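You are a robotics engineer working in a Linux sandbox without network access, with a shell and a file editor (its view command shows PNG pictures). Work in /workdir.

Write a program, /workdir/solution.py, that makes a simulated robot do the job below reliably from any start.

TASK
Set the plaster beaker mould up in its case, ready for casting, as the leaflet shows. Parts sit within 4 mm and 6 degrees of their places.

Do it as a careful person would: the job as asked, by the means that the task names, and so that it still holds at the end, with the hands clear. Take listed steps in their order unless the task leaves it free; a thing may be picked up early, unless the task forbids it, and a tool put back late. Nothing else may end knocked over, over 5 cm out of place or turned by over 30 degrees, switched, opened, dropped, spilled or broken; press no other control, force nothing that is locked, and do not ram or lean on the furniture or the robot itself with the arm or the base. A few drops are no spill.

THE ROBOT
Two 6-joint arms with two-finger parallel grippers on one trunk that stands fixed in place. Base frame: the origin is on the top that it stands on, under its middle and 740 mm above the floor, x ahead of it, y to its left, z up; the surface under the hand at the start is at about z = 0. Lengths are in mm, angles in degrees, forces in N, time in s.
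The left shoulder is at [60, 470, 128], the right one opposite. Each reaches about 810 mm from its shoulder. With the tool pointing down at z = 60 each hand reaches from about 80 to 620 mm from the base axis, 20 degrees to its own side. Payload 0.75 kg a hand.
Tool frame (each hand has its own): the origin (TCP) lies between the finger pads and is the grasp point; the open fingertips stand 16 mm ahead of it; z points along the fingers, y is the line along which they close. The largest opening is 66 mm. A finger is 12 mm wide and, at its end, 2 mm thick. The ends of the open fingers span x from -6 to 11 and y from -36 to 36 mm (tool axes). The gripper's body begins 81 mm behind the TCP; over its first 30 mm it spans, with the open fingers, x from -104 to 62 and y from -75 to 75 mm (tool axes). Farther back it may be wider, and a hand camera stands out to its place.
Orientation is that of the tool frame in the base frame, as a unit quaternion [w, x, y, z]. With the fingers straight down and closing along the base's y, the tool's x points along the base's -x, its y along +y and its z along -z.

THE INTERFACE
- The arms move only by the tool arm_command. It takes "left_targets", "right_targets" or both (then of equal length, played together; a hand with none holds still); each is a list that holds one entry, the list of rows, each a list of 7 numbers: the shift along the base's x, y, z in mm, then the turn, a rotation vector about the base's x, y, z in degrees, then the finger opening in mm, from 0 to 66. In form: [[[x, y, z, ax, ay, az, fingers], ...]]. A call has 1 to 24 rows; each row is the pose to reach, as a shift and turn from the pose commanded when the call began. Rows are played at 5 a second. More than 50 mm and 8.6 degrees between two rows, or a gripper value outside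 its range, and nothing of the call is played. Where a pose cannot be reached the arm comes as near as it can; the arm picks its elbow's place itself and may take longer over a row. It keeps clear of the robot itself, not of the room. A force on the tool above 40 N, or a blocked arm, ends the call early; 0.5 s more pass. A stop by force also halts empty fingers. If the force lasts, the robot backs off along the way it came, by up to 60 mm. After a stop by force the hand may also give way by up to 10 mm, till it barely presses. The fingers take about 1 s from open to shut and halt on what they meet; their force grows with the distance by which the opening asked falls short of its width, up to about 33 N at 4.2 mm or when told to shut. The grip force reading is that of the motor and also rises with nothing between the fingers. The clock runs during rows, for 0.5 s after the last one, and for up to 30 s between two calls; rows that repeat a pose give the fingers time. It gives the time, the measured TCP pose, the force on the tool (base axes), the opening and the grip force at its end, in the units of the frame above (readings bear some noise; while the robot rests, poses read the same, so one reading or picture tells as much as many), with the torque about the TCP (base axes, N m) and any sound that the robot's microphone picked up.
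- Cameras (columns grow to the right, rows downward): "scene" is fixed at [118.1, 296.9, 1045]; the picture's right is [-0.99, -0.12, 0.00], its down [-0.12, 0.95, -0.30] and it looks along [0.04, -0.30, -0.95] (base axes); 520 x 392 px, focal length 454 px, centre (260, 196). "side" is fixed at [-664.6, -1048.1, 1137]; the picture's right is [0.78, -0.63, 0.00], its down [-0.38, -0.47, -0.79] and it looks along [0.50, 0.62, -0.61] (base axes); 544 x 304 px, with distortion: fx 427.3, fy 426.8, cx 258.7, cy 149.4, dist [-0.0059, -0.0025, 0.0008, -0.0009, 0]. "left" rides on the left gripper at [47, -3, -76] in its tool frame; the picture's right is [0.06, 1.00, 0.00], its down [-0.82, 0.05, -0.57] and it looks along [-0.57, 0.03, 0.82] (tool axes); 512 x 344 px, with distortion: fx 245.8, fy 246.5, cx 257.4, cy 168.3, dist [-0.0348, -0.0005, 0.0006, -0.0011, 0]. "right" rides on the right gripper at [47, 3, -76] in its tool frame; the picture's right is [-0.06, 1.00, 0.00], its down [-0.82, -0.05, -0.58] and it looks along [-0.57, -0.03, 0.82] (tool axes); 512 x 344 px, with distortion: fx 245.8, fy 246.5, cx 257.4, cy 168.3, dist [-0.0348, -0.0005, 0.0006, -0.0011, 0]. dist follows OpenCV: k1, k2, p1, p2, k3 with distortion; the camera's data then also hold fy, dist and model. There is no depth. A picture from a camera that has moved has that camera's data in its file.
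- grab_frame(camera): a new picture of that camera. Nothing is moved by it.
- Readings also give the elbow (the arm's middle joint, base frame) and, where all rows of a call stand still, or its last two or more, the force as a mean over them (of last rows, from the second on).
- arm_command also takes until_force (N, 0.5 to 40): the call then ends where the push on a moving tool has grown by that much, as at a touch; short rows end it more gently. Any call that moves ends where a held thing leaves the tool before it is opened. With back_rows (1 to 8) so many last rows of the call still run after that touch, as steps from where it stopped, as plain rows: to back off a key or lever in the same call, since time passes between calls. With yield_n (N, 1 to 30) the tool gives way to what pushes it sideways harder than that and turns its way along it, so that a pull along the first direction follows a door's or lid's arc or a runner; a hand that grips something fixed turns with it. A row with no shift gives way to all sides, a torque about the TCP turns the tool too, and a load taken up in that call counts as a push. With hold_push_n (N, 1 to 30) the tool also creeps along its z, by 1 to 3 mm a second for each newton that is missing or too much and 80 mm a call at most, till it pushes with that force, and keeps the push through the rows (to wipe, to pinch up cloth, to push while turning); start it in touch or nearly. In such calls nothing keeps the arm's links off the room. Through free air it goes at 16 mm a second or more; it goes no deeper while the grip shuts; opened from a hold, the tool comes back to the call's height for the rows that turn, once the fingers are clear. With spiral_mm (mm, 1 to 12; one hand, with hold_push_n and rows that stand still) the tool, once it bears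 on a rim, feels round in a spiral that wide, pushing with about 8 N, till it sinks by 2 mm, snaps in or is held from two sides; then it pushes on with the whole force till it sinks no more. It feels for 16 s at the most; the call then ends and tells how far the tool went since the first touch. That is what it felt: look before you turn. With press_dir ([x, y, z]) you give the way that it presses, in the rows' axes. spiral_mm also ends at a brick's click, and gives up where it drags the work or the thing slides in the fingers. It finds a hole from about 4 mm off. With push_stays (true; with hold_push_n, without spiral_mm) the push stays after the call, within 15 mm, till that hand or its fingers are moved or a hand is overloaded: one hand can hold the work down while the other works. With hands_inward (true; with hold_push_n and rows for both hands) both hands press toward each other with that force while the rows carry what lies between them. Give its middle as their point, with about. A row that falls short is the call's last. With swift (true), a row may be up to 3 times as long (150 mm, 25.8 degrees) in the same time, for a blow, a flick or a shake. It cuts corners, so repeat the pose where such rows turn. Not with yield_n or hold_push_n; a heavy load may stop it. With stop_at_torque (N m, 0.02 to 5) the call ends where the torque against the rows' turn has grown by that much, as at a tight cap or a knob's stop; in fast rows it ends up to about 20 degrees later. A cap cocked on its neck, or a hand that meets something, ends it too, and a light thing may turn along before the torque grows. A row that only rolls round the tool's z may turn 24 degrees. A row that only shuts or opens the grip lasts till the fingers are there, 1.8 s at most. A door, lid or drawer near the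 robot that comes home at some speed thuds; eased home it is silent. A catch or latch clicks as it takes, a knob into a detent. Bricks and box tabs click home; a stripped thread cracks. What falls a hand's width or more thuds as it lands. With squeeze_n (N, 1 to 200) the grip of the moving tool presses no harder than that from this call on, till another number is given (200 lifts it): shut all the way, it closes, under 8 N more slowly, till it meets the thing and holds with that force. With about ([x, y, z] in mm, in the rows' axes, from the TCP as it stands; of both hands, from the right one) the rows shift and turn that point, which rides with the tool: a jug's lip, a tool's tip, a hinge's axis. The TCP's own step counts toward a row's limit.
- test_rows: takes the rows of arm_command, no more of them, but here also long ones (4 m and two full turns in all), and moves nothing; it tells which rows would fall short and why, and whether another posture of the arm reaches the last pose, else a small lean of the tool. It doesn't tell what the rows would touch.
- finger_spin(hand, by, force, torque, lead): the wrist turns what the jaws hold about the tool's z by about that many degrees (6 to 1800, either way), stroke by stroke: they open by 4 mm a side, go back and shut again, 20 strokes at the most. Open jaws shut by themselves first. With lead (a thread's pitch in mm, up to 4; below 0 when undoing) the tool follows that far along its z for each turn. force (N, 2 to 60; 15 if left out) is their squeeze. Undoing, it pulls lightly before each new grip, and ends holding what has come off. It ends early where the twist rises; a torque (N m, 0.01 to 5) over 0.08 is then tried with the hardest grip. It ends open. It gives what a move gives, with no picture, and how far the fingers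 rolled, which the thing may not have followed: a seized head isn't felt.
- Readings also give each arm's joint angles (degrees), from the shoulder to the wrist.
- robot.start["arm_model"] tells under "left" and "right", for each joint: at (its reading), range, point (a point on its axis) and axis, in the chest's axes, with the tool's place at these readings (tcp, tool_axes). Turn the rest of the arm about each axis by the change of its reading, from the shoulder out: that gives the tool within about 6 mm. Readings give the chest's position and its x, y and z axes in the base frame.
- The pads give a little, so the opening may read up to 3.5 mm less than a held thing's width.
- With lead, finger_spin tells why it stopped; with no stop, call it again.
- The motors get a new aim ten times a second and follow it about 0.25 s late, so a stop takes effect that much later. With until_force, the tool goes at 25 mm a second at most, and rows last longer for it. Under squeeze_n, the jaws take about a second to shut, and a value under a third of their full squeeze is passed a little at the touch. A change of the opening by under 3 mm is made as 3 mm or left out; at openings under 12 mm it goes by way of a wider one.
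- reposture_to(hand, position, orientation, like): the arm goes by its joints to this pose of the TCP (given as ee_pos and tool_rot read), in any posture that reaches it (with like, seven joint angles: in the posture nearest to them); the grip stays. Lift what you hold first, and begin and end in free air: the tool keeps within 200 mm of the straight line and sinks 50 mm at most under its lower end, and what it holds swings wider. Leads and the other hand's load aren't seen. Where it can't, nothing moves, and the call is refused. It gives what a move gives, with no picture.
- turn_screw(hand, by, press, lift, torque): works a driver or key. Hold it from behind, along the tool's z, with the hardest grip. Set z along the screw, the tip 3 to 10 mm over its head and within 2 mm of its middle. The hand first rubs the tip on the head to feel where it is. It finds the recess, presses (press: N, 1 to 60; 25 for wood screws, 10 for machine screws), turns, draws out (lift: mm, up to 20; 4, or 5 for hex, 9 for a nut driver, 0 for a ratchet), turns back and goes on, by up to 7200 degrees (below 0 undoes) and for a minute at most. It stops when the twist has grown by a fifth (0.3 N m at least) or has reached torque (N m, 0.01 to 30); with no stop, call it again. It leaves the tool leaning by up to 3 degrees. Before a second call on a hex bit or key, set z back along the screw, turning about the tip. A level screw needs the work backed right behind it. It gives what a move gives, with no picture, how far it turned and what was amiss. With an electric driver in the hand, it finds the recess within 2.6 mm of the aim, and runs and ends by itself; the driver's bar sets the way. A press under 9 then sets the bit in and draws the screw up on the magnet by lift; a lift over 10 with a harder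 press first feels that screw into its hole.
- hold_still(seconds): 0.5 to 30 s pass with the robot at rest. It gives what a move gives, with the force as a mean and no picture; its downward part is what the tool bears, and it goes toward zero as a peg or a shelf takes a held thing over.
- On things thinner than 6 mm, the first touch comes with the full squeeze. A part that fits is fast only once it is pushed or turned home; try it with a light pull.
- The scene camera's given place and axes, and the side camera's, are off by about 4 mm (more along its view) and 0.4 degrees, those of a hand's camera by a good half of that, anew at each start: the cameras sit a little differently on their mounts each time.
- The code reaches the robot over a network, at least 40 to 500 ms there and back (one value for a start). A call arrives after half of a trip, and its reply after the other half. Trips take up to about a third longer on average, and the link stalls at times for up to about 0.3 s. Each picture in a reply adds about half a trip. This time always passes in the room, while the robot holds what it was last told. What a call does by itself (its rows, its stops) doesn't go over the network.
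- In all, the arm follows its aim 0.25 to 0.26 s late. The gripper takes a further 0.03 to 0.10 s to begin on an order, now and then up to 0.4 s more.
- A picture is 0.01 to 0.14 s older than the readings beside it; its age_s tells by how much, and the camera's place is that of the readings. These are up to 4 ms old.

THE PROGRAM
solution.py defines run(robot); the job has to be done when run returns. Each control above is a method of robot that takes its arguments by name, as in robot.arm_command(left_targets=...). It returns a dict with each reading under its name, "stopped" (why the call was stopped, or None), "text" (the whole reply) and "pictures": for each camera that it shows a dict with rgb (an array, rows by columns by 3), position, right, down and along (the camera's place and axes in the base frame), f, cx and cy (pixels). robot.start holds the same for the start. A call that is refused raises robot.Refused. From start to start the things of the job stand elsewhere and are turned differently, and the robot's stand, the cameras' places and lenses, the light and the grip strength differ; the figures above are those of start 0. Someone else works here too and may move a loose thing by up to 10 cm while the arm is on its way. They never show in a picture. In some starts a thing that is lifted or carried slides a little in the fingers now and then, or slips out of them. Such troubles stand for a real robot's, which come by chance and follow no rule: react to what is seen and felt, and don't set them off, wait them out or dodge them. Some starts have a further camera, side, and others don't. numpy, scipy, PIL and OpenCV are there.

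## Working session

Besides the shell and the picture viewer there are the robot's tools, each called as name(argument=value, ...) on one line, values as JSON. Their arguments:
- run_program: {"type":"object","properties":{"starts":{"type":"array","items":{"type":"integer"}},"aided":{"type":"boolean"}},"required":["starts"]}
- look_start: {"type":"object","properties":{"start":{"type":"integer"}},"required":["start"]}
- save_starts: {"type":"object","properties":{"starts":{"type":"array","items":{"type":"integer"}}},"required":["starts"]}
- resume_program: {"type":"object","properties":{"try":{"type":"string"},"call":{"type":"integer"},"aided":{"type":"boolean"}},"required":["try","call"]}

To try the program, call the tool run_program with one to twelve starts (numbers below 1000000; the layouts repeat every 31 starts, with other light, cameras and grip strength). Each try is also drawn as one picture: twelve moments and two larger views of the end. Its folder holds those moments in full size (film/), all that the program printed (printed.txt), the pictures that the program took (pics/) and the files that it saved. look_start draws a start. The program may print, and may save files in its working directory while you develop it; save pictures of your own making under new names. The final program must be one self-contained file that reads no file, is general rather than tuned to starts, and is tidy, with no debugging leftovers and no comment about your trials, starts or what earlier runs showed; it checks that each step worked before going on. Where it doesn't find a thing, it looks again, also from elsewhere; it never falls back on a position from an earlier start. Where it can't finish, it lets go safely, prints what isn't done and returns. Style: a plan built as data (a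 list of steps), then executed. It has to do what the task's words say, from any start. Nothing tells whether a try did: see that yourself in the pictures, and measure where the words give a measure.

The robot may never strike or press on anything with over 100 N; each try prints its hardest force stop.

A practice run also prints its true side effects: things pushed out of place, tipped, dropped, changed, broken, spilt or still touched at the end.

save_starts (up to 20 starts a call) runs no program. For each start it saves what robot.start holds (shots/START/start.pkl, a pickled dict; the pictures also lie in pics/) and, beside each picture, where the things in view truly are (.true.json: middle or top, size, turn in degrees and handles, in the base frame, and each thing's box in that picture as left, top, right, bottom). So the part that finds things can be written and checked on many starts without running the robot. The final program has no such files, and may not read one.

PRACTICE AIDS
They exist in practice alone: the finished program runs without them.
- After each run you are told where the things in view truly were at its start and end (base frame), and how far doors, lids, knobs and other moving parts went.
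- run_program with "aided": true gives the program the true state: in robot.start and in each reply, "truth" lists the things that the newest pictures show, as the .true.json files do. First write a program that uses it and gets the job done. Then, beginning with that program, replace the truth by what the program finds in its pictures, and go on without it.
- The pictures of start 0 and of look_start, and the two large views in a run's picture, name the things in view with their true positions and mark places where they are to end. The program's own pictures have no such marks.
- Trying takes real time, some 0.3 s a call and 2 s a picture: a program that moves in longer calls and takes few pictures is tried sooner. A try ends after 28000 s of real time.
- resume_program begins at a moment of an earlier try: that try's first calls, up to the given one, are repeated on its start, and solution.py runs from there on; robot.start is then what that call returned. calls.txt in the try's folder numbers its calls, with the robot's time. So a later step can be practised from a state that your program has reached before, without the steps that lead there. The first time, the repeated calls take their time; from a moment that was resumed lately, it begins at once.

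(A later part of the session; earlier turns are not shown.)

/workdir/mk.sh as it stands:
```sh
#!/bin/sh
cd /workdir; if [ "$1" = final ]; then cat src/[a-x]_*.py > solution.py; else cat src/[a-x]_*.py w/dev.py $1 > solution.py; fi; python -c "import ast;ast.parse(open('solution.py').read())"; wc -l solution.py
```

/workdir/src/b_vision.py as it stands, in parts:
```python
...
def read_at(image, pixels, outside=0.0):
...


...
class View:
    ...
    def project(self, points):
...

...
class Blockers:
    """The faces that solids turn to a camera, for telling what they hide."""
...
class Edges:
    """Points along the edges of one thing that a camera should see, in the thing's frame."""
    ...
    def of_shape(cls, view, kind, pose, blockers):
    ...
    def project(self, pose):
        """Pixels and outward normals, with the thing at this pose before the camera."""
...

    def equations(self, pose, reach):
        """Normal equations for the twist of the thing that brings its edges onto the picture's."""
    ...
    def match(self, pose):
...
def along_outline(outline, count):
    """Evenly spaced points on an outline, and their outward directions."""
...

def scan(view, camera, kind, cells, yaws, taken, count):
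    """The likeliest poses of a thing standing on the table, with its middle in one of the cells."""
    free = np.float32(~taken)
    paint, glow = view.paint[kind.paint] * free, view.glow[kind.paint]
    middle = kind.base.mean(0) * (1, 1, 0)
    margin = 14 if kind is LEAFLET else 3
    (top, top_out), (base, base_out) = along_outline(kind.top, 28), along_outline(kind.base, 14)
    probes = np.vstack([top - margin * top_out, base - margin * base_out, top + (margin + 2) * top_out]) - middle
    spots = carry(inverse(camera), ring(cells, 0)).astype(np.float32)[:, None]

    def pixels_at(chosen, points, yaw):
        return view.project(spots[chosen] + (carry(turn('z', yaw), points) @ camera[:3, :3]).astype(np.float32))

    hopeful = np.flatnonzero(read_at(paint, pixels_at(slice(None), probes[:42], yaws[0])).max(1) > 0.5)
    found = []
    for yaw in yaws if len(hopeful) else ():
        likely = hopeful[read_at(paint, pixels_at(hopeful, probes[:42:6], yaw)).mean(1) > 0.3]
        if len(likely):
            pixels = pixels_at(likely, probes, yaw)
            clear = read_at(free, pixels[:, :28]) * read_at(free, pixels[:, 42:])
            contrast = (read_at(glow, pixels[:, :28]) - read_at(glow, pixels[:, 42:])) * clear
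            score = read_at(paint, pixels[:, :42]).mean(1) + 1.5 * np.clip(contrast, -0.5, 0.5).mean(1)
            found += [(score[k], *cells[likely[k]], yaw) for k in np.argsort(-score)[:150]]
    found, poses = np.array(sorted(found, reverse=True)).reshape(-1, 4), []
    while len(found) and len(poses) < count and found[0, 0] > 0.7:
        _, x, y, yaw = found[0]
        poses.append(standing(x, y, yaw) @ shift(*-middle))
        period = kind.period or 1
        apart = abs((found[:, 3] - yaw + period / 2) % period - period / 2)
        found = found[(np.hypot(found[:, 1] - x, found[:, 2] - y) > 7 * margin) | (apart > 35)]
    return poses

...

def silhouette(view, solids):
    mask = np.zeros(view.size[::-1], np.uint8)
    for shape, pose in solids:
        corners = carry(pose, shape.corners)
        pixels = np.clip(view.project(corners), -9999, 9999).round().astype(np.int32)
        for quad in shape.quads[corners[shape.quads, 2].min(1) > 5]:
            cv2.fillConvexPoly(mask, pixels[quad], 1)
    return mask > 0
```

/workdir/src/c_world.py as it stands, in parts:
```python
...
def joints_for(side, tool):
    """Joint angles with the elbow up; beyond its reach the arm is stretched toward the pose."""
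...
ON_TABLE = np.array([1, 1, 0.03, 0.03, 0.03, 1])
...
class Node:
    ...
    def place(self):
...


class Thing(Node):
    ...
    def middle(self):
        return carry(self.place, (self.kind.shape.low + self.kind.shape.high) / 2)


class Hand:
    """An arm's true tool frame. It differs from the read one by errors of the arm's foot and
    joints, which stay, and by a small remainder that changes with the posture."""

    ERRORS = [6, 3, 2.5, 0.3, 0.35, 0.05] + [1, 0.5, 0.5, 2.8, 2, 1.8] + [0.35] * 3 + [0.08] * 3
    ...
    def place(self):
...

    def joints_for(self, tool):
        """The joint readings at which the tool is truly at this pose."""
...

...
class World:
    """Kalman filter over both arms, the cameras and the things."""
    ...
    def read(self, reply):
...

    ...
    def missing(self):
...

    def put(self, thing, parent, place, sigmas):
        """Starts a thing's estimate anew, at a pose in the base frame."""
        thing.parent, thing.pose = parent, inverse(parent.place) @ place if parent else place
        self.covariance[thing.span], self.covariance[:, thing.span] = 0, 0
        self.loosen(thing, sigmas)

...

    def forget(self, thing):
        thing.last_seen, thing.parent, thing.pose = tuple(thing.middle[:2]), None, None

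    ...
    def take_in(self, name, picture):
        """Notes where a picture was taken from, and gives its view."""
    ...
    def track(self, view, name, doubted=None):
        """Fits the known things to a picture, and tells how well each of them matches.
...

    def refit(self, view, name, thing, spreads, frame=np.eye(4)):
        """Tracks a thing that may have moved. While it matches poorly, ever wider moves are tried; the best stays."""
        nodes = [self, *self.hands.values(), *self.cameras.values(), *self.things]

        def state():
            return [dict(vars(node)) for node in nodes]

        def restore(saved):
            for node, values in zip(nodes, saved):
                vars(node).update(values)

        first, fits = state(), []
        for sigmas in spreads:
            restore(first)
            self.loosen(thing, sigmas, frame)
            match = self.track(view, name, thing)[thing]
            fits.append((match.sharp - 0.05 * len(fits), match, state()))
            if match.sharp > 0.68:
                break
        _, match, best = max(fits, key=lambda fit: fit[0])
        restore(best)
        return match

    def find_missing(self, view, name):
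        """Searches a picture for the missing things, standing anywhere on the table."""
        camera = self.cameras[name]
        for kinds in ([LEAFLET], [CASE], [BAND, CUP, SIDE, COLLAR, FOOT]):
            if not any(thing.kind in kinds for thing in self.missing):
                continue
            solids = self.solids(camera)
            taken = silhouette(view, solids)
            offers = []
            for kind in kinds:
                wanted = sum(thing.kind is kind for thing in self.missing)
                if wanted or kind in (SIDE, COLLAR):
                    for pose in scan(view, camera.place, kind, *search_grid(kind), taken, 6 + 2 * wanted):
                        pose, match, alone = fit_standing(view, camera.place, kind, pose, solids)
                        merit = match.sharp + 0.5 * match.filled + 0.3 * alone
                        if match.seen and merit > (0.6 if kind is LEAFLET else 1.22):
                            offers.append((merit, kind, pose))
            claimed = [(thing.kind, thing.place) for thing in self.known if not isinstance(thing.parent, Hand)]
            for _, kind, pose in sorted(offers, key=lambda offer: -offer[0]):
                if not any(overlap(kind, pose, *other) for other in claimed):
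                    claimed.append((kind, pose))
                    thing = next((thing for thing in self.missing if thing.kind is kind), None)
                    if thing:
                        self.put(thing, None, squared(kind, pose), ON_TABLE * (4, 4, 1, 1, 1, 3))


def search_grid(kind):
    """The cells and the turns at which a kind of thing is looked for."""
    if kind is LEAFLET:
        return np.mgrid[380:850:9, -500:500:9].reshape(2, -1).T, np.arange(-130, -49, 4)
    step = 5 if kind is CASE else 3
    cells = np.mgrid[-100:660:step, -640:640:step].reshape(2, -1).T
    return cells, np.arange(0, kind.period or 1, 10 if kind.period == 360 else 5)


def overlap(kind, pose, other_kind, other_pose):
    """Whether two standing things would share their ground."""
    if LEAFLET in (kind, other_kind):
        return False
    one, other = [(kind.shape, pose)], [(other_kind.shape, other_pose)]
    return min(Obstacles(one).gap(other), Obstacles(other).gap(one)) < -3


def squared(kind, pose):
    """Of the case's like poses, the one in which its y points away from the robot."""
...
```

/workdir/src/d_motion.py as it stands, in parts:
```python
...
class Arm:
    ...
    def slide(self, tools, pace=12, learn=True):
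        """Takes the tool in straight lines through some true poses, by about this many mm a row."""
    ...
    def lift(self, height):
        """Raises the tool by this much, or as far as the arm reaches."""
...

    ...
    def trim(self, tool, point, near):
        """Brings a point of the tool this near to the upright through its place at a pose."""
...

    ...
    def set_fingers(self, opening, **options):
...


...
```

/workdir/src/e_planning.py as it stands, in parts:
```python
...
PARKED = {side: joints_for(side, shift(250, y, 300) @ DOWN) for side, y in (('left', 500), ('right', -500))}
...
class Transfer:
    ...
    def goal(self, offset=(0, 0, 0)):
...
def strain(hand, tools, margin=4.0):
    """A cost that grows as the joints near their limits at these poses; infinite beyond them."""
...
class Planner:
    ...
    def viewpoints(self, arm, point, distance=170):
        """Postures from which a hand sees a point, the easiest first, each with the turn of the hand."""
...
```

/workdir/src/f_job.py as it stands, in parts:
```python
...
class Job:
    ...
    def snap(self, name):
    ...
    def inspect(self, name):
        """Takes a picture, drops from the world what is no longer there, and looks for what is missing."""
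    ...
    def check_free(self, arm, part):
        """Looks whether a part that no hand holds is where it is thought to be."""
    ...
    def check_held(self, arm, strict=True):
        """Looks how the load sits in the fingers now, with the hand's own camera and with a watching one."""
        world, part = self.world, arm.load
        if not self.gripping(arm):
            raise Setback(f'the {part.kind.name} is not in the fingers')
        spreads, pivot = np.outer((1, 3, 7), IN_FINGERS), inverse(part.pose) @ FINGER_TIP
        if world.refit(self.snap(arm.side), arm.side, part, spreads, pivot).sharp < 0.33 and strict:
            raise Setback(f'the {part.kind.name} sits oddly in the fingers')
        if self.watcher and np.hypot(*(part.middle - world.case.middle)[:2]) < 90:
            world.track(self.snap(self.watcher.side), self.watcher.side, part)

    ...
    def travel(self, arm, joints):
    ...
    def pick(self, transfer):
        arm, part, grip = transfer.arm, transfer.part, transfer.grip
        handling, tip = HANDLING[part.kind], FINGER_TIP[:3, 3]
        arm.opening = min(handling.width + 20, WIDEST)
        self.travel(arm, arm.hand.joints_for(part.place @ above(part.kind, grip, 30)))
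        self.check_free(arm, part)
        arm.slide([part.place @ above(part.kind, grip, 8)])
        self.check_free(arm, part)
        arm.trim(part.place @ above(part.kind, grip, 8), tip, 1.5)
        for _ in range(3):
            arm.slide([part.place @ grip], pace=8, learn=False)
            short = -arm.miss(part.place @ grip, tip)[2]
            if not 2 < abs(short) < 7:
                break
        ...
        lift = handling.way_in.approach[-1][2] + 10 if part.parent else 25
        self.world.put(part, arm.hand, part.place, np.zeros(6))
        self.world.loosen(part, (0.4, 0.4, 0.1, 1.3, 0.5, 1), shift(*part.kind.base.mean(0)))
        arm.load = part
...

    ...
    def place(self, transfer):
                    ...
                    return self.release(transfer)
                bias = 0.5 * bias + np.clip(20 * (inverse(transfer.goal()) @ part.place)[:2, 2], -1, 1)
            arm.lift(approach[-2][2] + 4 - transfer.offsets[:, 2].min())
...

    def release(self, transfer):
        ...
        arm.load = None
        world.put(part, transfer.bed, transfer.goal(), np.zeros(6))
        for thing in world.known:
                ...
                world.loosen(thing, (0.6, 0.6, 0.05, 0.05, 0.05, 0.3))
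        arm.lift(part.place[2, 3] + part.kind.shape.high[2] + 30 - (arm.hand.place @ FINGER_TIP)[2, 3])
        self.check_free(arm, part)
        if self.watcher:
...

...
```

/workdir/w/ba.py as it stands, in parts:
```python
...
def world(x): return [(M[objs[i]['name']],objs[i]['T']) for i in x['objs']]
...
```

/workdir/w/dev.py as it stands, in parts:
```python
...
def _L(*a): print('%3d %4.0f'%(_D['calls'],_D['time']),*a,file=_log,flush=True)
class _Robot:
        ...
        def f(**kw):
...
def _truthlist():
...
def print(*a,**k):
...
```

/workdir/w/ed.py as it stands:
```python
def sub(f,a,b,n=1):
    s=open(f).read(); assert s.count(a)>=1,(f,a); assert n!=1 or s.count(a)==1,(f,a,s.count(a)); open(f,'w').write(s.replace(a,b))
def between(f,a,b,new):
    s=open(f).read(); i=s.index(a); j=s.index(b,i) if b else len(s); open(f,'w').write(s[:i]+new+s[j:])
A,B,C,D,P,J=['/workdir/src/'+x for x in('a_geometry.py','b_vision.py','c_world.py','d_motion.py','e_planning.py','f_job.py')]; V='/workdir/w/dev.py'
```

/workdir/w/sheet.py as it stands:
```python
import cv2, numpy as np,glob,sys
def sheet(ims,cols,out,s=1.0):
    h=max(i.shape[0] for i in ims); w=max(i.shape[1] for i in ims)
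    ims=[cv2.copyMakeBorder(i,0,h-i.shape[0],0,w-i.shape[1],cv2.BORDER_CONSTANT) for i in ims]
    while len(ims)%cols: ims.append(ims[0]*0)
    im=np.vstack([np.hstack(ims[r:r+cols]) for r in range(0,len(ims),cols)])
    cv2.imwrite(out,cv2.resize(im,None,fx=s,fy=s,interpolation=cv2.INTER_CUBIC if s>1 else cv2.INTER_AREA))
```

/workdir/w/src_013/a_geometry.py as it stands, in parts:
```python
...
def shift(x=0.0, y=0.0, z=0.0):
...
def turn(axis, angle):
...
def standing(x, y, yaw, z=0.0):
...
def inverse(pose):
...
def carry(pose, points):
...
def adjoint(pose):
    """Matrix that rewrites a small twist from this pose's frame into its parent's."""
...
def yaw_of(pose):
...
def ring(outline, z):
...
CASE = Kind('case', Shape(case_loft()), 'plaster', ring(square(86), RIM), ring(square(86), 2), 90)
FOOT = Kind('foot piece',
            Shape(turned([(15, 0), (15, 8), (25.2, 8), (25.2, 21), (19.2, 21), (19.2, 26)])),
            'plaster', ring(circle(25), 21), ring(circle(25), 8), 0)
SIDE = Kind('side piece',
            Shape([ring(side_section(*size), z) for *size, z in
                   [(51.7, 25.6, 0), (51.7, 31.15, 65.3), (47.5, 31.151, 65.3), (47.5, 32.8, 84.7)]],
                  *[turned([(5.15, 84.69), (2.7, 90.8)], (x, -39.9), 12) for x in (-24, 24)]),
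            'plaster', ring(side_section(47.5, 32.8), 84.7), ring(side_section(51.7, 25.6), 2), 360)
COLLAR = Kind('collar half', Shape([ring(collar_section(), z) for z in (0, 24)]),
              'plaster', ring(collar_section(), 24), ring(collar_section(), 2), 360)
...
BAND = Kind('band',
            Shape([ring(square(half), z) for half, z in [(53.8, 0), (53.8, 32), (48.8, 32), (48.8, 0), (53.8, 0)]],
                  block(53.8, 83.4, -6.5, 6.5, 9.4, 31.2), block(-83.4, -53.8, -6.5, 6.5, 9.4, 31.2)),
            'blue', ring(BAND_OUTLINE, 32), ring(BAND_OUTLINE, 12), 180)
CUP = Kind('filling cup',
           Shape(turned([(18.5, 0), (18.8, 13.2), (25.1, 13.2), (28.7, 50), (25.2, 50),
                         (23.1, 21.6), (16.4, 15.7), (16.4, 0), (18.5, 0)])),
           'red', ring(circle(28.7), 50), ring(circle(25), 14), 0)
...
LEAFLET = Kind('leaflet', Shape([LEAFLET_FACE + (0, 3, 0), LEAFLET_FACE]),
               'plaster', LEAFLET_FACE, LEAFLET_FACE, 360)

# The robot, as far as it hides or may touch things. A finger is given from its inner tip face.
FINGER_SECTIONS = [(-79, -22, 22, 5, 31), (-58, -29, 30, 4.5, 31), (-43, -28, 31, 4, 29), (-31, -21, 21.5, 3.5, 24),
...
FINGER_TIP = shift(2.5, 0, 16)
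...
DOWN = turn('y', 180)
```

View /workdir/w/a.png

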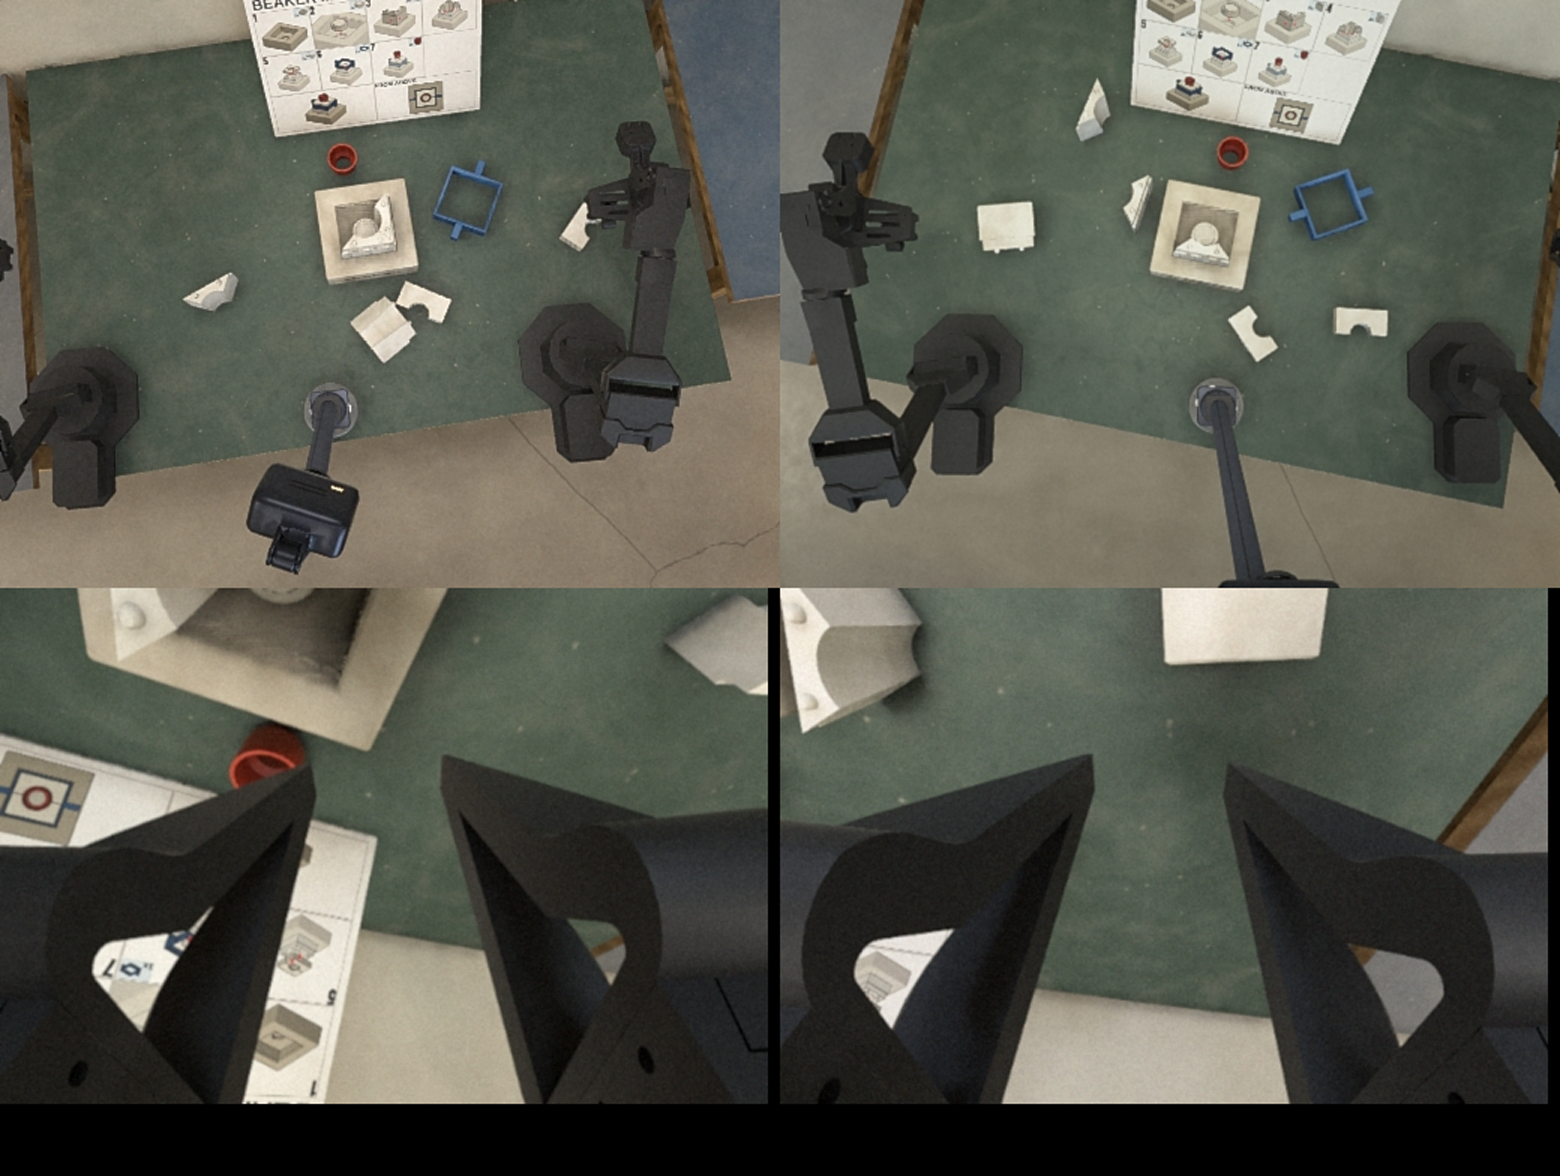

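```bash
cd /workdir && cp -r src w/src_016 && cat > w/e1.py <<'E'
exec(open('/workdir/w/ed.py').read())
sub(A,'''# The robot, as far as''','''
class Rest:
    """A way in which a kind of thing rests on the table: upright, or tipped about its x by an angle."""

    def __init__(self, kind, tipped=0.0):
        corners = carry(turn('x', tipped), kind.shape.corners)
        low, high = corners.min(0), corners.max(0)
        self.kind, self.tipped, self.period = kind, tipped, 360 if tipped % 180 else kind.period
        self.pose = shift(*-(low + high)[:2] / 2, -low[2]) @ turn('x', tipped)
        outline = kind.shape.corners[ConvexHull(corners[:, :2]).vertices]
        self.top, self.base = (carry(self.pose, outline if tipped else own) for own in (kind.top, kind.base))


UPRIGHT = {kind: Rest(kind) for kind in (LEAFLET, CASE, BAND, CUP, SIDE, COLLAR, FOOT)}
ON_ITS_BACK, ON_ITS_FACE = Rest(SIDE, 90), Rest(SIDE, -93.45)
FALLEN = [ON_ITS_BACK, ON_ITS_FACE, Rest(CUP, 84.4), Rest(CUP, 180)]

# The robot, as far as''')
between(B,'def scan(','    probes =','''def scan(view, camera, rest, cells, yaws, taken, count):
    """The likeliest spots on the table for a resting thing, with its middle in one of the cells."""
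    free = np.float32(~taken)
    paint, glow = view.paint[rest.kind.paint] * free, view.glow[rest.kind.paint]
    margin = 14 if rest.kind is LEAFLET else 3
    (top, top_out), (base, base_out) = along_outline(rest.top, 28), along_outline(rest.base, 14)
''')
sub(B,"top + (margin + 2) * top_out]) - middle","top + (margin + 2) * top_out])")
sub(B,"    spots = carry(inverse(camera), ring(cells, 0))","    middles = carry(inverse(camera), ring(cells, 0))")
sub(B,"view.project(spots[chosen]","view.project(middles[chosen]")
between(B,"    found, poses = np.array(sorted","def silhouette",'''    found, spots = np.array(sorted(found, reverse=True)).reshape(-1, 4), []
    while len(found) and len(spots) < count and found[0, 0] > 0.7:
        _, x, y, yaw = found[0]
        spots.append(standing(x, y, yaw))
        period = rest.period or 1
        apart = abs((found[:, 3] - yaw + period / 2) % period - period / 2)
        found = found[(np.hypot(found[:, 1] - x, found[:, 2] - y) > 7 * margin) | (apart > 35)]
    return spots


def fit_resting(view, camera, rest, spot, solids):
    """Refines the pose of a thing on the table; gives it with the merit of the fit."""
    kind, free = rest.kind, adjoint(inverse(rest.pose))[:, [0, 1, 5]]
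    seen = inverse(camera) @ spot @ rest.pose
    for reaches in ((6, 4, 3), (3, 2, 2)):
        edges = Edges.of_shape(view, kind, seen, Blockers(solids + [(kind.shape, seen)]))
        if len(edges.points) < 10:
            return None, 0.0
        for reach in reaches:
            matrix, vector = edges.equations(seen, reach)
            spot = spot @ standing(*np.linalg.solve(free.T @ matrix @ free + 0.05 * np.eye(3), free.T @ vector))
            seen = inverse(camera) @ spot @ rest.pose
    (pixels, normals), match = edges.project(seen), edges.match(seen)
    beyond = read_at(view.paint[kind.paint], (pixels + 2.5 * normals)[edges.outer]) if edges.outer.any() else [0]
    return spot @ rest.pose, match.seen * (match.sharp + 0.5 * match.filled - 0.3 * np.mean(beyond))


''')
between(C,"    def find_missing","def overlap",'''    def find_missing(self, view, name):
        """Searches a picture for the missing things, anywhere on the table. One that was lost may have fallen over."""
        camera = self.cameras[name]
        for kinds in ([LEAFLET], [CASE], [BAND, CUP, SIDE, COLLAR, FOOT]):
            wanted = [thing.kind for thing in self.missing if thing.kind in kinds]
            lost = [thing.kind for thing in self.missing if thing.kind in kinds and thing.last_seen]
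            if not wanted:
                continue
            rests = [UPRIGHT[kind] for kind in kinds if kind in wanted + [SIDE, COLLAR]]
            solids, offers = self.solids(camera), []
            taken = silhouette(view, solids)
            for rest in rests + [rest for rest in FALLEN if rest.kind in lost]:
                for spot in scan(view, camera.place, rest, *search_grid(rest), taken, 6 + 2 * wanted.count(rest.kind)):
                    pose, merit = fit_resting(view, camera.place, rest, spot, solids)
                    if merit > (0.6 if rest.kind is LEAFLET else 1.22):
                        offers.append((merit, rest, pose))
            claimed = [(thing.kind, thing.place) for thing in self.known if not isinstance(thing.parent, Hand)]
            for _, rest, pose in sorted(offers, key=lambda offer: -offer[0]):
                if not any(overlap(rest.kind, pose, *other) for other in claimed):
                    claimed.append((rest.kind, pose))
                    thing = next((thing for thing in self.missing if thing.kind is rest.kind), None)
                    if thing:
                        self.put(thing, None, squared(rest.kind, pose))
                        self.loosen(thing, ON_TABLE * (4, 4, 1, 1, 1, 3))


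def search_grid(rest):
    """The cells and the turns at which a resting thing is looked for."""
    if rest.kind is LEAFLET:
        return np.mgrid[380:850:9, -500:500:9].reshape(2, -1).T, np.arange(-130, -49, 4)
    step = 5 if rest.kind is CASE else 3
    cells = np.mgrid[-100:660:step, -640:640:step].reshape(2, -1).T
    return cells, np.arange(0, rest.period or 1, 10 if rest.period == 360 else 5)


''')
between(C,"    def put(","    def forget",'''    def put(self, thing, parent, place):
        """Starts a thing's estimate anew, at a pose in the base frame."""
        thing.parent, thing.pose = parent, inverse(parent.place) @ place if parent else place
        self.covariance[thing.span], self.covariance[:, thing.span] = 0, 0

    def loosen(self, thing, sigmas, frame=None):
        """Allows that a thing has moved by about so much, along and round a frame's axes: by default, level ones."""
        gain = adjoint(inverse(thing.place) @ (shift(*thing.middle) if frame is None else frame)) * sigmas
        self.covariance = self.covariance.copy()
        self.covariance[thing.span, thing.span] += gain @ gain.T

''')
sub(C,"spreads, frame=np.eye(4)):","spreads, frame=None):")
sub(C,'''        return carry(self.place, (self.kind.shape.low + self.kind.shape.high) / 2)
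''','''        return carry(self.place, (self.kind.shape.low + self.kind.shape.high) / 2)

    @property
    def rest(self):
        rests = [UPRIGHT[self.kind]] + [rest for rest in FALLEN if rest.kind is self.kind]
        return max(rests, key=lambda rest: rest.pose[2, :3] @ self.place[2, :3])
''')
sub(J,"inverse(part.pose) @ FINGER_TIP\n","arm.hand.place @ FINGER_TIP\n")
sub(J,"self.world.put(part, arm.hand, part.place, np.zeros(6))","self.world.put(part, arm.hand, part.place)")
sub(J,"0.5, 1), shift(*part.kind.base.mean(0)))","0.5, 1), part.place @ shift(*part.kind.base.mean(0)))")
sub(J,"transfer.goal(), np.zeros(6))","transfer.goal())")
E
python w/e1.py; cat >> w/lib.py <<'E'
def loadpic(f):
    d=json.load(open(f[:-4]+'.json')); d=d.get('camera',d); d['rgb']=cv2.imread(f)[:,:,::-1]; return d
def loadsnap(f):
    S=pickle.load(open(f,'rb')); W=World(S['start']); W.covariance=S['cov']; W.mounts=S['mounts']
    for k,h in W.hands.items(): h.errors=S['err'][k]; h.joints=PARKED[k]
    for k,c in W.cameras.items(): c.pose=S['cams'][k]
    for t,(inc,p,*rest) in zip(W.things,S['things']): t.parent,t.pose=(W.case if inc else None),p; t.last_seen=None if p is not None else (0,0)
    return W,S
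E
cat runs/015_start21/pics/283_scene.json; grep -n "find" runs/015_start21/log.txt | wc -l
```

```text
{"position": [-61.8, -115.0, 1469.9], "right": [-0.0894, -0.996, 0.0], "down": [-0.9797, 0.0879, -0.18], "along": [0.1793, -0.0161, -0.9837], "f": 509.4, "cx": 260.0, "cy": 196.0, "age_s": 0.047}21
```

```bash
cd /workdir && cat > w/t31.py <<'E'
exec(open('/workdir/w/lib.py').read())
_f=fit_resting
def fit_resting(view,cam,rest,spot,solids):
    p,m=_f(view,cam,rest,spot,solids)
    if m>0.9: print('  ',rest.kind.name,rest.tipped,'%.2f'%m,(p@inverse(rest.pose))[:2,3],'%.0f'%yaw_of(p))
    return p,m
for d,s,p in (('015_start21','241','283'),('015_start22','122','155')):
    W,S=loadsnap(f'runs/{d}/snap{s}.pkl'); v=W.take_in('scene',loadpic(f'runs/{d}/pics/{p}_scene.png')); m=W.track(v,'scene'); print([(t.kind.name,x.sharp) for t,x in m.items() if x.seen and not x.good])
    th=W.missing[0]; t0=time.time(); W.find_missing(v,'scene'); print(time.time()-t0,th.pose is not None and (th.middle,th.rest.tipped,yaw_of(th.place)))
E
python w/t31.py
```

```text
[]
   side piece 0.0 0.93 [140.06 -92.39] -12
   side piece 0.0 0.93 [ 149.69 -137.87] 35
   side piece 0.0 1.09 [ 159.27 -103.00] 123
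   collar half 0.0 1.20 [ 123.99 -104.97] -145
   collar half 0.0 1.01 [ 148.08 -134.72] 35
   collar half 0.0 1.15 [ 118.25 -137.13] -52
   collar half 0.0 0.91 [ 123.72 -104.82] 34
   collar half 0.0 0.97 [ 147.19 -134.64] -145
   collar half 0.0 1.10 [ 161.56 -108.11] 123
   side piece 90 1.54 [ 140.50 -120.59] 35
   side piece 90 1.25 [ 136.70 -115.34] -145
   side piece 90 1.11 [ 143.41 -124.33] -60
   side piece -93.45 1.59 [ 137.04 -120.83] -145
   side piece -93.45 1.28 [ 134.15 -117.57] 35
   side piece -93.45 0.92 [ 138.76 -122.74] -44
5.049387216567993 (array([ 137.20, -121.06,   14.05]), -93.45, np.float64(-144.8546615612756))
[]
   collar half 0.0 0.93 [ 348.29  412.29] 96
   collar half 0.0 0.94 [ 307.83  406.08] -83
   collar half 0.0 0.98 [ 326.08  435.79] -168
   side piece 90 1.31 [ 326.80  413.38] -82
   side piece 90 1.17 [ 332.88  416.32] 98
   side piece -93.45 1.64 [ 325.64  406.91] 96
   side piece -93.45 1.34 [ 331.76  407.19] -83
4.306780099868774 (array([ 325.36,  406.88,   14.05]), -93.45, np.float64(96.01939345893528))
```

```bash
cd /workdir && cat > w/xc.py <<'E'
def _begin(robot,views=3):
    J=Job(robot); W=J.world; part=W.missing[0]; part.last_seen=(0,0); J.inspect('scene')
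    arm=J.arms[0 if part.middle[1]>0 else 1]; used=[]
    for _,yaw,q in J.planner.viewpoints(arm,part.middle,190):
        if len(used)<views and all(abs((yaw-o+180)%360-180)>=60 for o in used):
            used.append(yaw)
            if J.reach(arm,[q]):
                if part.pose is not None: W.forget(part)
                J.inspect(arm.side); _L('NOTE',yaw,part.pose is not None and (part.middle,part.rest.tipped,yaw_of(part.place)))
    return J,W,part,arm
def _tr(J,arm,part,tag):
    J.snap(arm.side); t=[t for t in _truthlist() if t['name']==part.kind.name]
    t=t and min(t,key=lambda t:np.linalg.norm(part.middle-t['centre']))
    _L('NOTE',tag,'w %.1f'%arm.hand.opening,'tip',(arm.hand.place@FINGER_TIP)[:3,3],t and {k:t[k] for k in('centre','yaw','tilt')})
E
cat > w/x2.py <<'E'
_RESUME='/workdir/runs/015_start21/snap241.pkl'
def _run(robot):
    J,W,part,arm=_begin(robot)
    for tag,x,y,op,sq in (('two',0,-27,66,8),('two',0,-27,66,200),('ridge',-17,-27,36,10),('ridge',-17,-27,36,200)):
        opts=[part.place@shift(x,y,39)@turn('x',90)@turn('z',a)@inverse(FINGER_TIP) for a in (90,-90)]
        T=min(opts,key=lambda T:strain(arm.hand,[T])); arm.opening=op
        J.travel(arm,arm.hand.joints_for(shift(z=50)@T)); _tr(J,arm,part,'before')
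        arm.slide([shift(z=12)@T]); arm.trim(shift(z=12)@T,FINGER_TIP[:3,3],1); arm.slide([T],learn=False)
        arm.set_fingers(0,squeeze_n=sq); _tr(J,arm,part,tag+' closed')
        try: arm.lift(25)
        except Setback: pass
        _tr(J,arm,part,'lifted'); W.read(robot.hold_still(seconds=3)); _tr(J,arm,part,'later')
        arm.slide([T],learn=False); arm.set_fingers(op); arm.lift(60)
        try: J.check_free(arm,part)
        except Setback: J.inspect(arm.side)
E
./mk.sh "w/xc.py w/x2.py"
```

```text
1819 solution.py
```

resume_program(try="015_start21", call=241, aided=true)

```text
start 21: the program ran to its end; ended at 664 s after 11 calls; force stops 0; side effects: none; picture: runs/017_start21/film.png
truly, at the start (base frame, mm): foot piece middle [318.0, 123.0, 13.0], turned 176.0 degrees; side piece middle [234.0, 204.0, 46.0], turned 115.0 degrees; side piece middle [78.0, 174.0, 46.0], turned -68.0 degrees; side piece middle [139.0, -17.0, 46.0], turned -76.0 degrees; side piece middle [423.0, 156.0, 46.0], turned 160.0 degrees; collar half middle [318.0, -523.0, 12.0], turned 140.0 degrees; collar half middle [190.0, -191.0, 12.0], turned 63.0 degrees; mould band middle [385.0, -300.0, 16.0], turned -26.0 degrees; filling cup middle [485.0, -61.0, 25.0], turned -110.0 degrees; mould case middle [337.0, -95.0, 31.0], turned -86.0 degrees; leaflet middle [666.0, -132.0, 133.0], turned -87.0 degrees
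truly, at the end (base frame, mm): foot piece middle [337.0, -94.0, 33.0], turned 25.0 degrees; side piece middle [234.0, 204.0, 46.0], turned 115.0 degrees; side piece middle [339.0, -128.0, 74.0], turned 4.0 degrees; side piece middle [300.0, -96.0, 74.0], turned -86.0 degrees; side piece middle [149.0, -113.0, 17.0], turned 35.0 degrees; collar half middle [318.0, -523.0, 12.0], turned 140.0 degrees; collar half middle [190.0, -193.0, 12.0], turned 62.0 degrees; mould band middle [385.0, -300.0, 16.0], turned -26.0 degrees; filling cup middle [485.0, -61.0, 25.0], turned -110.0 degrees; mould case middle [337.0, -95.0, 31.0], turned -86.0 degrees
CRASH ion.py", line 1809, in _run
    opts=[part.place@shift(x,y,39)@turn('x',90)@turn('z',a)@inverse(FINGER_TIP) for a in (90,-90)]
          ~~~~~~~~~~^~~~~~~~~~~~~~
ValueError: matmul: Input operand 0 does not have enough dimensions (has 0, gufunc core with signature (n?,k),(k,m?)->(n?,m?) requires 1)
```

```bash
cd /workdir && grep -v "  pic\|trim" runs/017_start21/log.txt | cut -c1-200; ls runs/017_start21/pics/*.png | sed 's/.*\///' | tr '\n' ' '
```

```text
  4  635   find 4.9s missing [] leaflet [ 650.0 -141.5  -86.9] []
  7  647   find 2.0s missing [] leaflet [ 650.0 -141.5  -86.9] []
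  7  647 NOTE 0 (array([ 140.8, -119.8,   16.8]), 90, np.float64(34.35338934134886))
  9  656   find 2.7s missing [] leaflet [ 650.0 -141.5  -86.9] []
  9  656 NOTE 60 (array([ 140.8, -120.1,   16.8]), 90, np.float64(34.58101911117828))
 11  664   find 2.8s missing ['side piece'] leaflet [ 650.0 -141.5  -86.9] []
 11  664 NOTE 120 False
 11  664 CRASH Traceback (most recent call last):
  File "solution.py", line 1788, in run
    try: _run(_Robot(robot))
         ~~~~^^^^^^^^^^^^^^^
  File "solution.py", line 1809, in _run
    opts=[part.place@shift(x,y,39)@turn('x',90)@turn('z',a)@inverse(FINGER_TIP) for a in (90,-90)]
          ~~~~~~~~~~^~~~~~~~~~~~~~
ValueError: matmul: Input operand 0 does not have enough dimensions (has 0, gufunc core with signature (n?,k),(k,m?)->(n?,m?) requires 1)

 11  664 END
289_scene.png 292_right.png 294_right.png 296_right.png 
```

```bash
cd /workdir && sed -i 's/_begin(robot)$/_begin(robot,1)/' w/x2.py && ./mk.sh "w/xc.py w/x2.py" && python - <<'E'
exec(open('w/sheet.py').read())
sheet([cv2.imread(x) for x in sorted(glob.glob('runs/017_start21/pics/*right.png'))],3,'w/a.png',1)
E
```

```text
1819 solution.py
```

View /workdir/w/a.png

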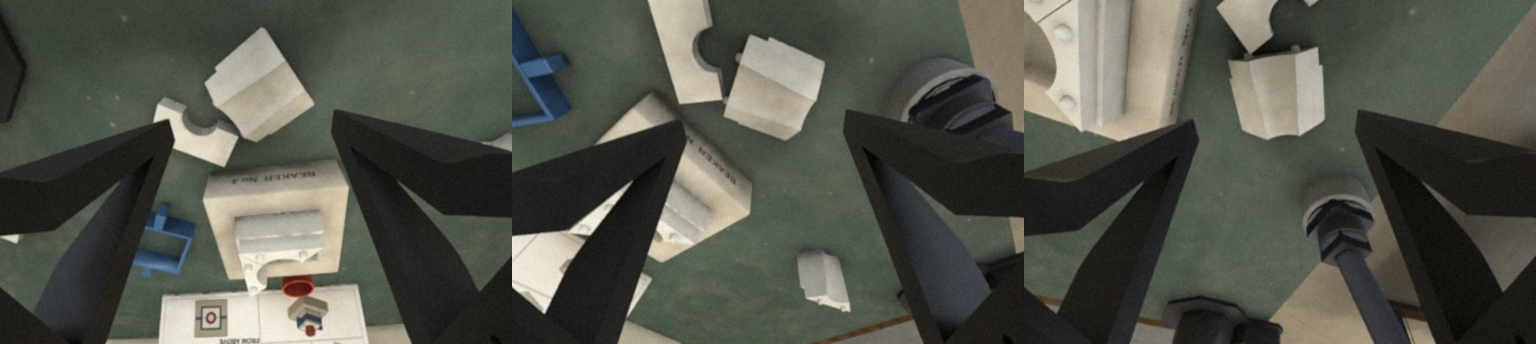

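resume_program(try="015_start21", call=241, aided=true)

```text
start 21: the program ran to its end; ended at 750 s after 58 calls; force stops 1, the hardest at 40 N; side effects: none; picture: runs/018_start21/film.png
truly, at the start (base frame, mm): foot piece middle [318.0, 123.0, 13.0], turned 176.0 degrees; side piece middle [234.0, 204.0, 46.0], turned 115.0 degrees; side piece middle [78.0, 174.0, 46.0], turned -68.0 degrees; side piece middle [139.0, -17.0, 46.0], turned -76.0 degrees; side piece middle [423.0, 156.0, 46.0], turned 160.0 degrees; collar half middle [318.0, -523.0, 12.0], turned 140.0 degrees; collar half middle [190.0, -191.0, 12.0], turned 63.0 degrees; mould band middle [385.0, -300.0, 16.0], turned -26.0 degrees; filling cup middle [485.0, -61.0, 25.0], turned -110.0 degrees; mould case middle [337.0, -95.0, 31.0], turned -86.0 degrees; leaflet middle [666.0, -132.0, 133.0], turned -87.0 degrees
truly, at the end (base frame, mm): foot piece middle [337.0, -94.0, 33.0], turned 25.0 degrees; side piece middle [234.0, 204.0, 46.0], turned 115.0 degrees; side piece middle [339.0, -128.0, 74.0], turned 4.0 degrees; side piece middle [300.0, -96.0, 74.0], turned -86.0 degrees; side piece middle [130.0, -122.0, 17.0], turned 37.0 degrees; collar half middle [318.0, -523.0, 12.0], turned 140.0 degrees; collar half middle [190.0, -193.0, 12.0], turned 62.0 degrees; mould band middle [385.0, -300.0, 16.0], turned -26.0 degrees; filling cup middle [485.0, -61.0, 25.0], turned -110.0 degrees; mould case middle [337.0, -95.0, 31.0], turned -86.0 degrees
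CRASH ^^^^
  File "solution.py", line 1038, in play
    raise Setback(reply['stopped'] or f'the {self.side} arm fell short')
<run_path>.Setback: stopped in row 1 (right hand): the force on the tool passed its limit at 40 N (the readings are from after the stop); the commanded pose is now the measured one
```

```bash
cd /workdir && grep -v "  pic\|trim" runs/018_start21/log.txt | cut -c1-200
```

```text
  4  635   find 4.9s missing [] leaflet [ 650.0 -141.5  -86.9] []
  7  647   find 1.9s missing [] leaflet [ 650.0 -141.5  -86.9] []
  7  647 NOTE 0 (array([ 140.8, -119.9,   16.8]), 90, np.float64(34.362830216960056))
 10  659 NOTE before w 66.0 tip [ 138.6 -115.3   74.3] {'centre': [149.0, -113.0, 17.0], 'yaw': 35.0, 'tilt': 90}
 11  662   slide miss [ 0.9 -0.2 -0.8 -0.0  0.1 -0.4] F [-0.8  1.2 -1.6] w 66.0
 12  664   slide miss [-0.3 -0.1 -0.8 -0.1  0.1 -0.1] F [-0.6 -1.3 -0.8] w 66.0
 13  668   fingers 0 -> 52.2 7.1
 14  668 NOTE two closed w 52.2 tip [ 137.2 -114.7   25.3] {'centre': [149.0, -113.0, 17.0], 'yaw': 35.0, 'tilt': 90}
 15  671 REPLY arm_command stopped in row 5 (right hand): the held thing left the tool; the commanded pose is now the measured one []
 16  672 SETBACK stopped in row 5 (right hand): the held thing left the tool; the commanded pose is now the measured one
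 17  672 NOTE lifted w 7.4 tip [ 137.6 -116.4   43.1] {'centre': [149.0, -113.0, 17.0], 'yaw': 35.0, 'tilt': 90}
 19  676 NOTE later w 0.0 tip [ 137.6 -116.3   43.1] {'centre': [149.0, -113.0, 17.0], 'yaw': 35.0, 'tilt': 90}
 20  678   slide miss [-0.3 -0.6 -0.8 -0.2  0.0 -0.4] F [-0.7  1.5 -0.8] w 0.0
 21  681   fingers 66 -> 65.3 0.0
 22  684   slide miss [-0.7  2.3  0.0  0.2  0.2  0.0] F [ 0.2 -2.0 -1.4] w 66.0
 25  687 NOTE before w 66.0 tip [ 126.2 -122.5   74.3] {'centre': [138.0, -120.0, 17.0], 'yaw': 36.0, 'tilt': 90}
 26  690   slide miss [ 0.0 -0.7 -0.5 -0.2  0.0  0.1] F [-1.2 -2.3 -2.5] w 66.0
 27  692   slide miss [ 0.0 -0.6 -0.1 -0.1  0.0 -0.0] F [-0.8 -1.0 -2.1] w 66.0
 28  694   fingers 0 -> 44.6 23.9
 29  694 NOTE two closed w 44.6 tip [ 125.4 -121.6   28.8] {'centre': [138.0, -120.0, 17.0], 'yaw': 36.0, 'tilt': 90}
 30  696 REPLY arm_command stopped in row 3 (right hand): the held thing left the tool; the commanded pose is now the measured one []
 31  697 SETBACK stopped in row 3 (right hand): the held thing left the tool; the commanded pose is now the measured one
 32  697 NOTE lifted w 0.0 tip [ 126.0 -122.8   34.3] {'centre': [139.0, -119.0, 17.0], 'yaw': 35.0, 'tilt': 90}
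 34  701 NOTE later w 0.0 tip [ 126.0 -122.8   34.3] {'centre': [139.0, -119.0, 17.0], 'yaw': 35.0, 'tilt': 90}
 35  703   slide miss [-0.6 -0.3 -0.8 -0.2 -0.1  0.2] F [ 0.1 -1.6 -0.9] w 0.0
 36  706   fingers 66 -> 65.1 0.0
 37  710   slide miss [-0.7  0.3  1.5  0.1 -0.3 -0.1] F [ 0.8  0.4 -1.0] w 65.8
 40  713 NOTE before w 35.6 tip [ 100.5 -137.8   74.4] {'centre': [127.0, -126.0, 17.0], 'yaw': 37.0, 'tilt': 90}
 41  716   slide miss [ 0.6  0.3 -0.3  0.2 -0.0 -0.3] F [-0.1  2.6 -1.4] w 35.6
 42  718   slide miss [-1.2 -1.1 -0.9 -0.3 -0.0  0.2] F [ 1.8  2.9  0.0] w 35.6
 43  725   fingers 0 -> 14.0 8.6
 44  725 NOTE ridge closed w 14.0 tip [ 100.8 -137.4   25.8] {'centre': [128.0, -124.0, 17.0], 'yaw': 37.0, 'tilt': 90}
 45  728   slide miss [-0.9  0.5  1.2  0.1  0.2  0.2] F [ 0.0  0.8 -0.8] w 0.0
 46  728 NOTE lifted w 0.0 tip [ 101.7 -138.2   49.4] {'centre': [128.0, -124.0, 17.0], 'yaw': 37.0, 'tilt': 90}
 48  732 NOTE later w 0.0 tip [ 101.7 -138.1   49.5] {'centre': [128.0, -124.0, 17.0], 'yaw': 37.0, 'tilt': 90}
 49  735   slide miss [ 0.3 -0.7 -7.2 -0.7  0.2 -0.0] F [-2.2 -4.2 14.7] w 0.0
 50  737   fingers 36 -> 36.1 0.1
 51  740   slide miss [-1.2  0.5  0.2  0.0  0.1  0.0] F [ 0.2  1.2  0.0] w 36.1
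 54  743 NOTE before w 36.1 tip [ 103.0 -136.8   75.8] {'centre': [128.0, -124.0, 17.0], 'yaw': 37.0, 'tilt': 90}
 55  746   slide miss [ 0.6  0.4  0.5  0.1 -0.1  0.2] F [-1.1 -5.5 -3.5] w 36.1
 56  748   slide miss [-0.6 -1.1 -0.2 -0.2  0.0  0.3] F [ 0.3 -2.0 -1.1] w 36.1
 57  749 REPLY arm_command stopped in row 1 (right hand): the force on the tool passed its limit at 40 N (the readings are from after the stop); the commanded pose is now the measured one ['stops so f
 58  750 SETBACK stopped in row 1 (right hand): the force on the tool passed its limit at 40 N (the readings are from after the stop); the commanded pose is now the measured one
 58  750 CRASH ^^^^^^^^^^^
  File "solution.py", line 1742, in g
    t0=time.process_time(); r=f(s,*a,**k); _D['dt']=time.process_time()-t0
                              ~^^^^^^^^^^
  File "solution.py", line 1118, in set_fingers
    self.play([self.command] * 7, **options)
    ~~~~~~~~~^^^^^^^^^^^^^^^^^^^^^^^^^^^^^^^
  File "solution.py", line 1038, in play
    raise Setback(reply['stopped'] or f'the {self.side} arm fell short')
<run_path>.Setback: stopped in row 1 (right hand): the force on the tool passed its limit at 40 N (the readings are from after the stop); the commanded pose is now the measured one

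 58  750 END
```

```bash
cd /workdir && cat > w/x3.py <<'E'
_RESUME='/workdir/runs/015_start22/snap122.pkl'
def keygrip(rest,beta,flip=0):
    # tool in the part's frame; the corner of the pad nearest the top face lies at the keys' foot
    s=np.sign(rest.tipped)
    R=turn('x',-s*beta)@turn('z',90+180*flip)@DOWN
    corner=min([(-3,0,18.8),(9,0,18.8)],key=lambda c:carry(R,c)[2])
    return shift(0,-39.9-s*(1+max(beta-45,0)*0.12),84.7)@R@shift(*-np.array(corner)),corner
def _run(robot):
    J,W,part,arm=_begin(robot,2); rest=part.rest
    gs=[keygrip(rest,70,f) for f in (0,1)]
    _L('NOTE',[(c,arm.hand.joints_for(part.place@g)) for g,c in gs])
    g,c=min(gs,key=lambda g:strain(arm.hand,[part.place@g[0]])-0.01*g[1][0]); arm.opening=66
    J.travel(arm,arm.hand.joints_for(shift(z=50)@part.place@shift(z=4)@g)); J.check_free(arm,part)
    arm.slide([shift(z=14)@part.place@shift(z=4)@g]); J.check_free(arm,part)
    arm.slide([part.place@shift(z=3)@g],learn=False); arm.slide([part.place@shift(z=3)@g],learn=False); arm.trim(part.place@shift(z=-1.5)@g,c,0.7); _tr(J,arm,part,'at')
    arm.set_fingers(0,squeeze_n=200); _tr(J,arm,part,'closed')
    P0=part.place; T0=arm.hand.place; hinge=P0@shift(0,-18.1,0)
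    for a in (10,20,30):
        arm.slide([hinge@turn('x',a)@inverse(hinge)@T0@shift(*c)@turn('y',0)@shift(*-np.array(c))],learn=False); _tr(J,arm,part,'raised %d'%a)
    for a in (45,60,75,90):
        arm.slide([hinge@turn('x',a)@inverse(hinge)@T0],learn=False); _tr(J,arm,part,'raised %d'%a)
    arm.set_fingers(66); arm.lift(40); _tr(J,arm,part,'end')
E
./mk.sh "w/xc.py w/x3.py"
```

```text
1826 solution.py
```

resume_program(try="015_start22", call=122, aided=true)

```text
start 22: the program ran to its end; ended at 422 s after 22 calls; force stops 0; side effects: none; picture: runs/019_start22/film.png
truly, at the start (base frame, mm): foot piece middle [527.0, 394.0, 13.0], turned -32.0 degrees; side piece middle [419.0, 353.0, 46.0], turned 115.0 degrees; side piece middle [375.0, 157.0, 46.0], turned -17.0 degrees; side piece middle [551.0, 235.0, 46.0], turned 159.0 degrees; side piece middle [86.0, 142.0, 46.0], turned 156.0 degrees; collar half middle [133.0, -70.0, 12.0], turned -145.0 degrees; collar half middle [159.0, -275.0, 12.0], turned 88.0 degrees; mould band middle [384.0, -219.0, 16.0], turned 110.0 degrees; filling cup middle [476.0, -26.0, 25.0], turned 78.0 degrees; mould case middle [315.0, 24.0, 31.0], turned -101.0 degrees; leaflet middle [642.0, -52.0, 133.0], turned -100.0 degrees
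truly, at the end (base frame, mm): foot piece middle [316.0, 24.0, 33.0], turned -131.0 degrees; side piece middle [333.0, 400.0, 15.0], turned 94.0 degrees; side piece middle [375.0, 157.0, 46.0], turned -17.0 degrees; side piece middle [551.0, 235.0, 46.0], turned 159.0 degrees; side piece middle [281.0, 30.0, 74.0], turned -100.0 degrees; collar half middle [133.0, -70.0, 12.0], turned -145.0 degrees; collar half middle [159.0, -275.0, 12.0], turned 88.0 degrees; mould band middle [384.0, -219.0, 16.0], turned 110.0 degrees; filling cup middle [476.0, -26.0, 25.0], turned 78.0 degrees; mould case middle [315.0, 24.0, 31.0], turned -101.0 degrees
CRASH ^^^^^^^^^^^^^^^^^^^^^^^^^^^^^^^^^^^^^^^^^^^^^^^^^^^^^^^^^^^^^^
  File "solution.py", line 1038, in play
    raise Setback(reply['stopped'] or f'the {self.side} arm fell short')
<run_path>.Setback: stopped in row 7 (left hand): the held thing left the tool; the commanded pose is now the measured one
```

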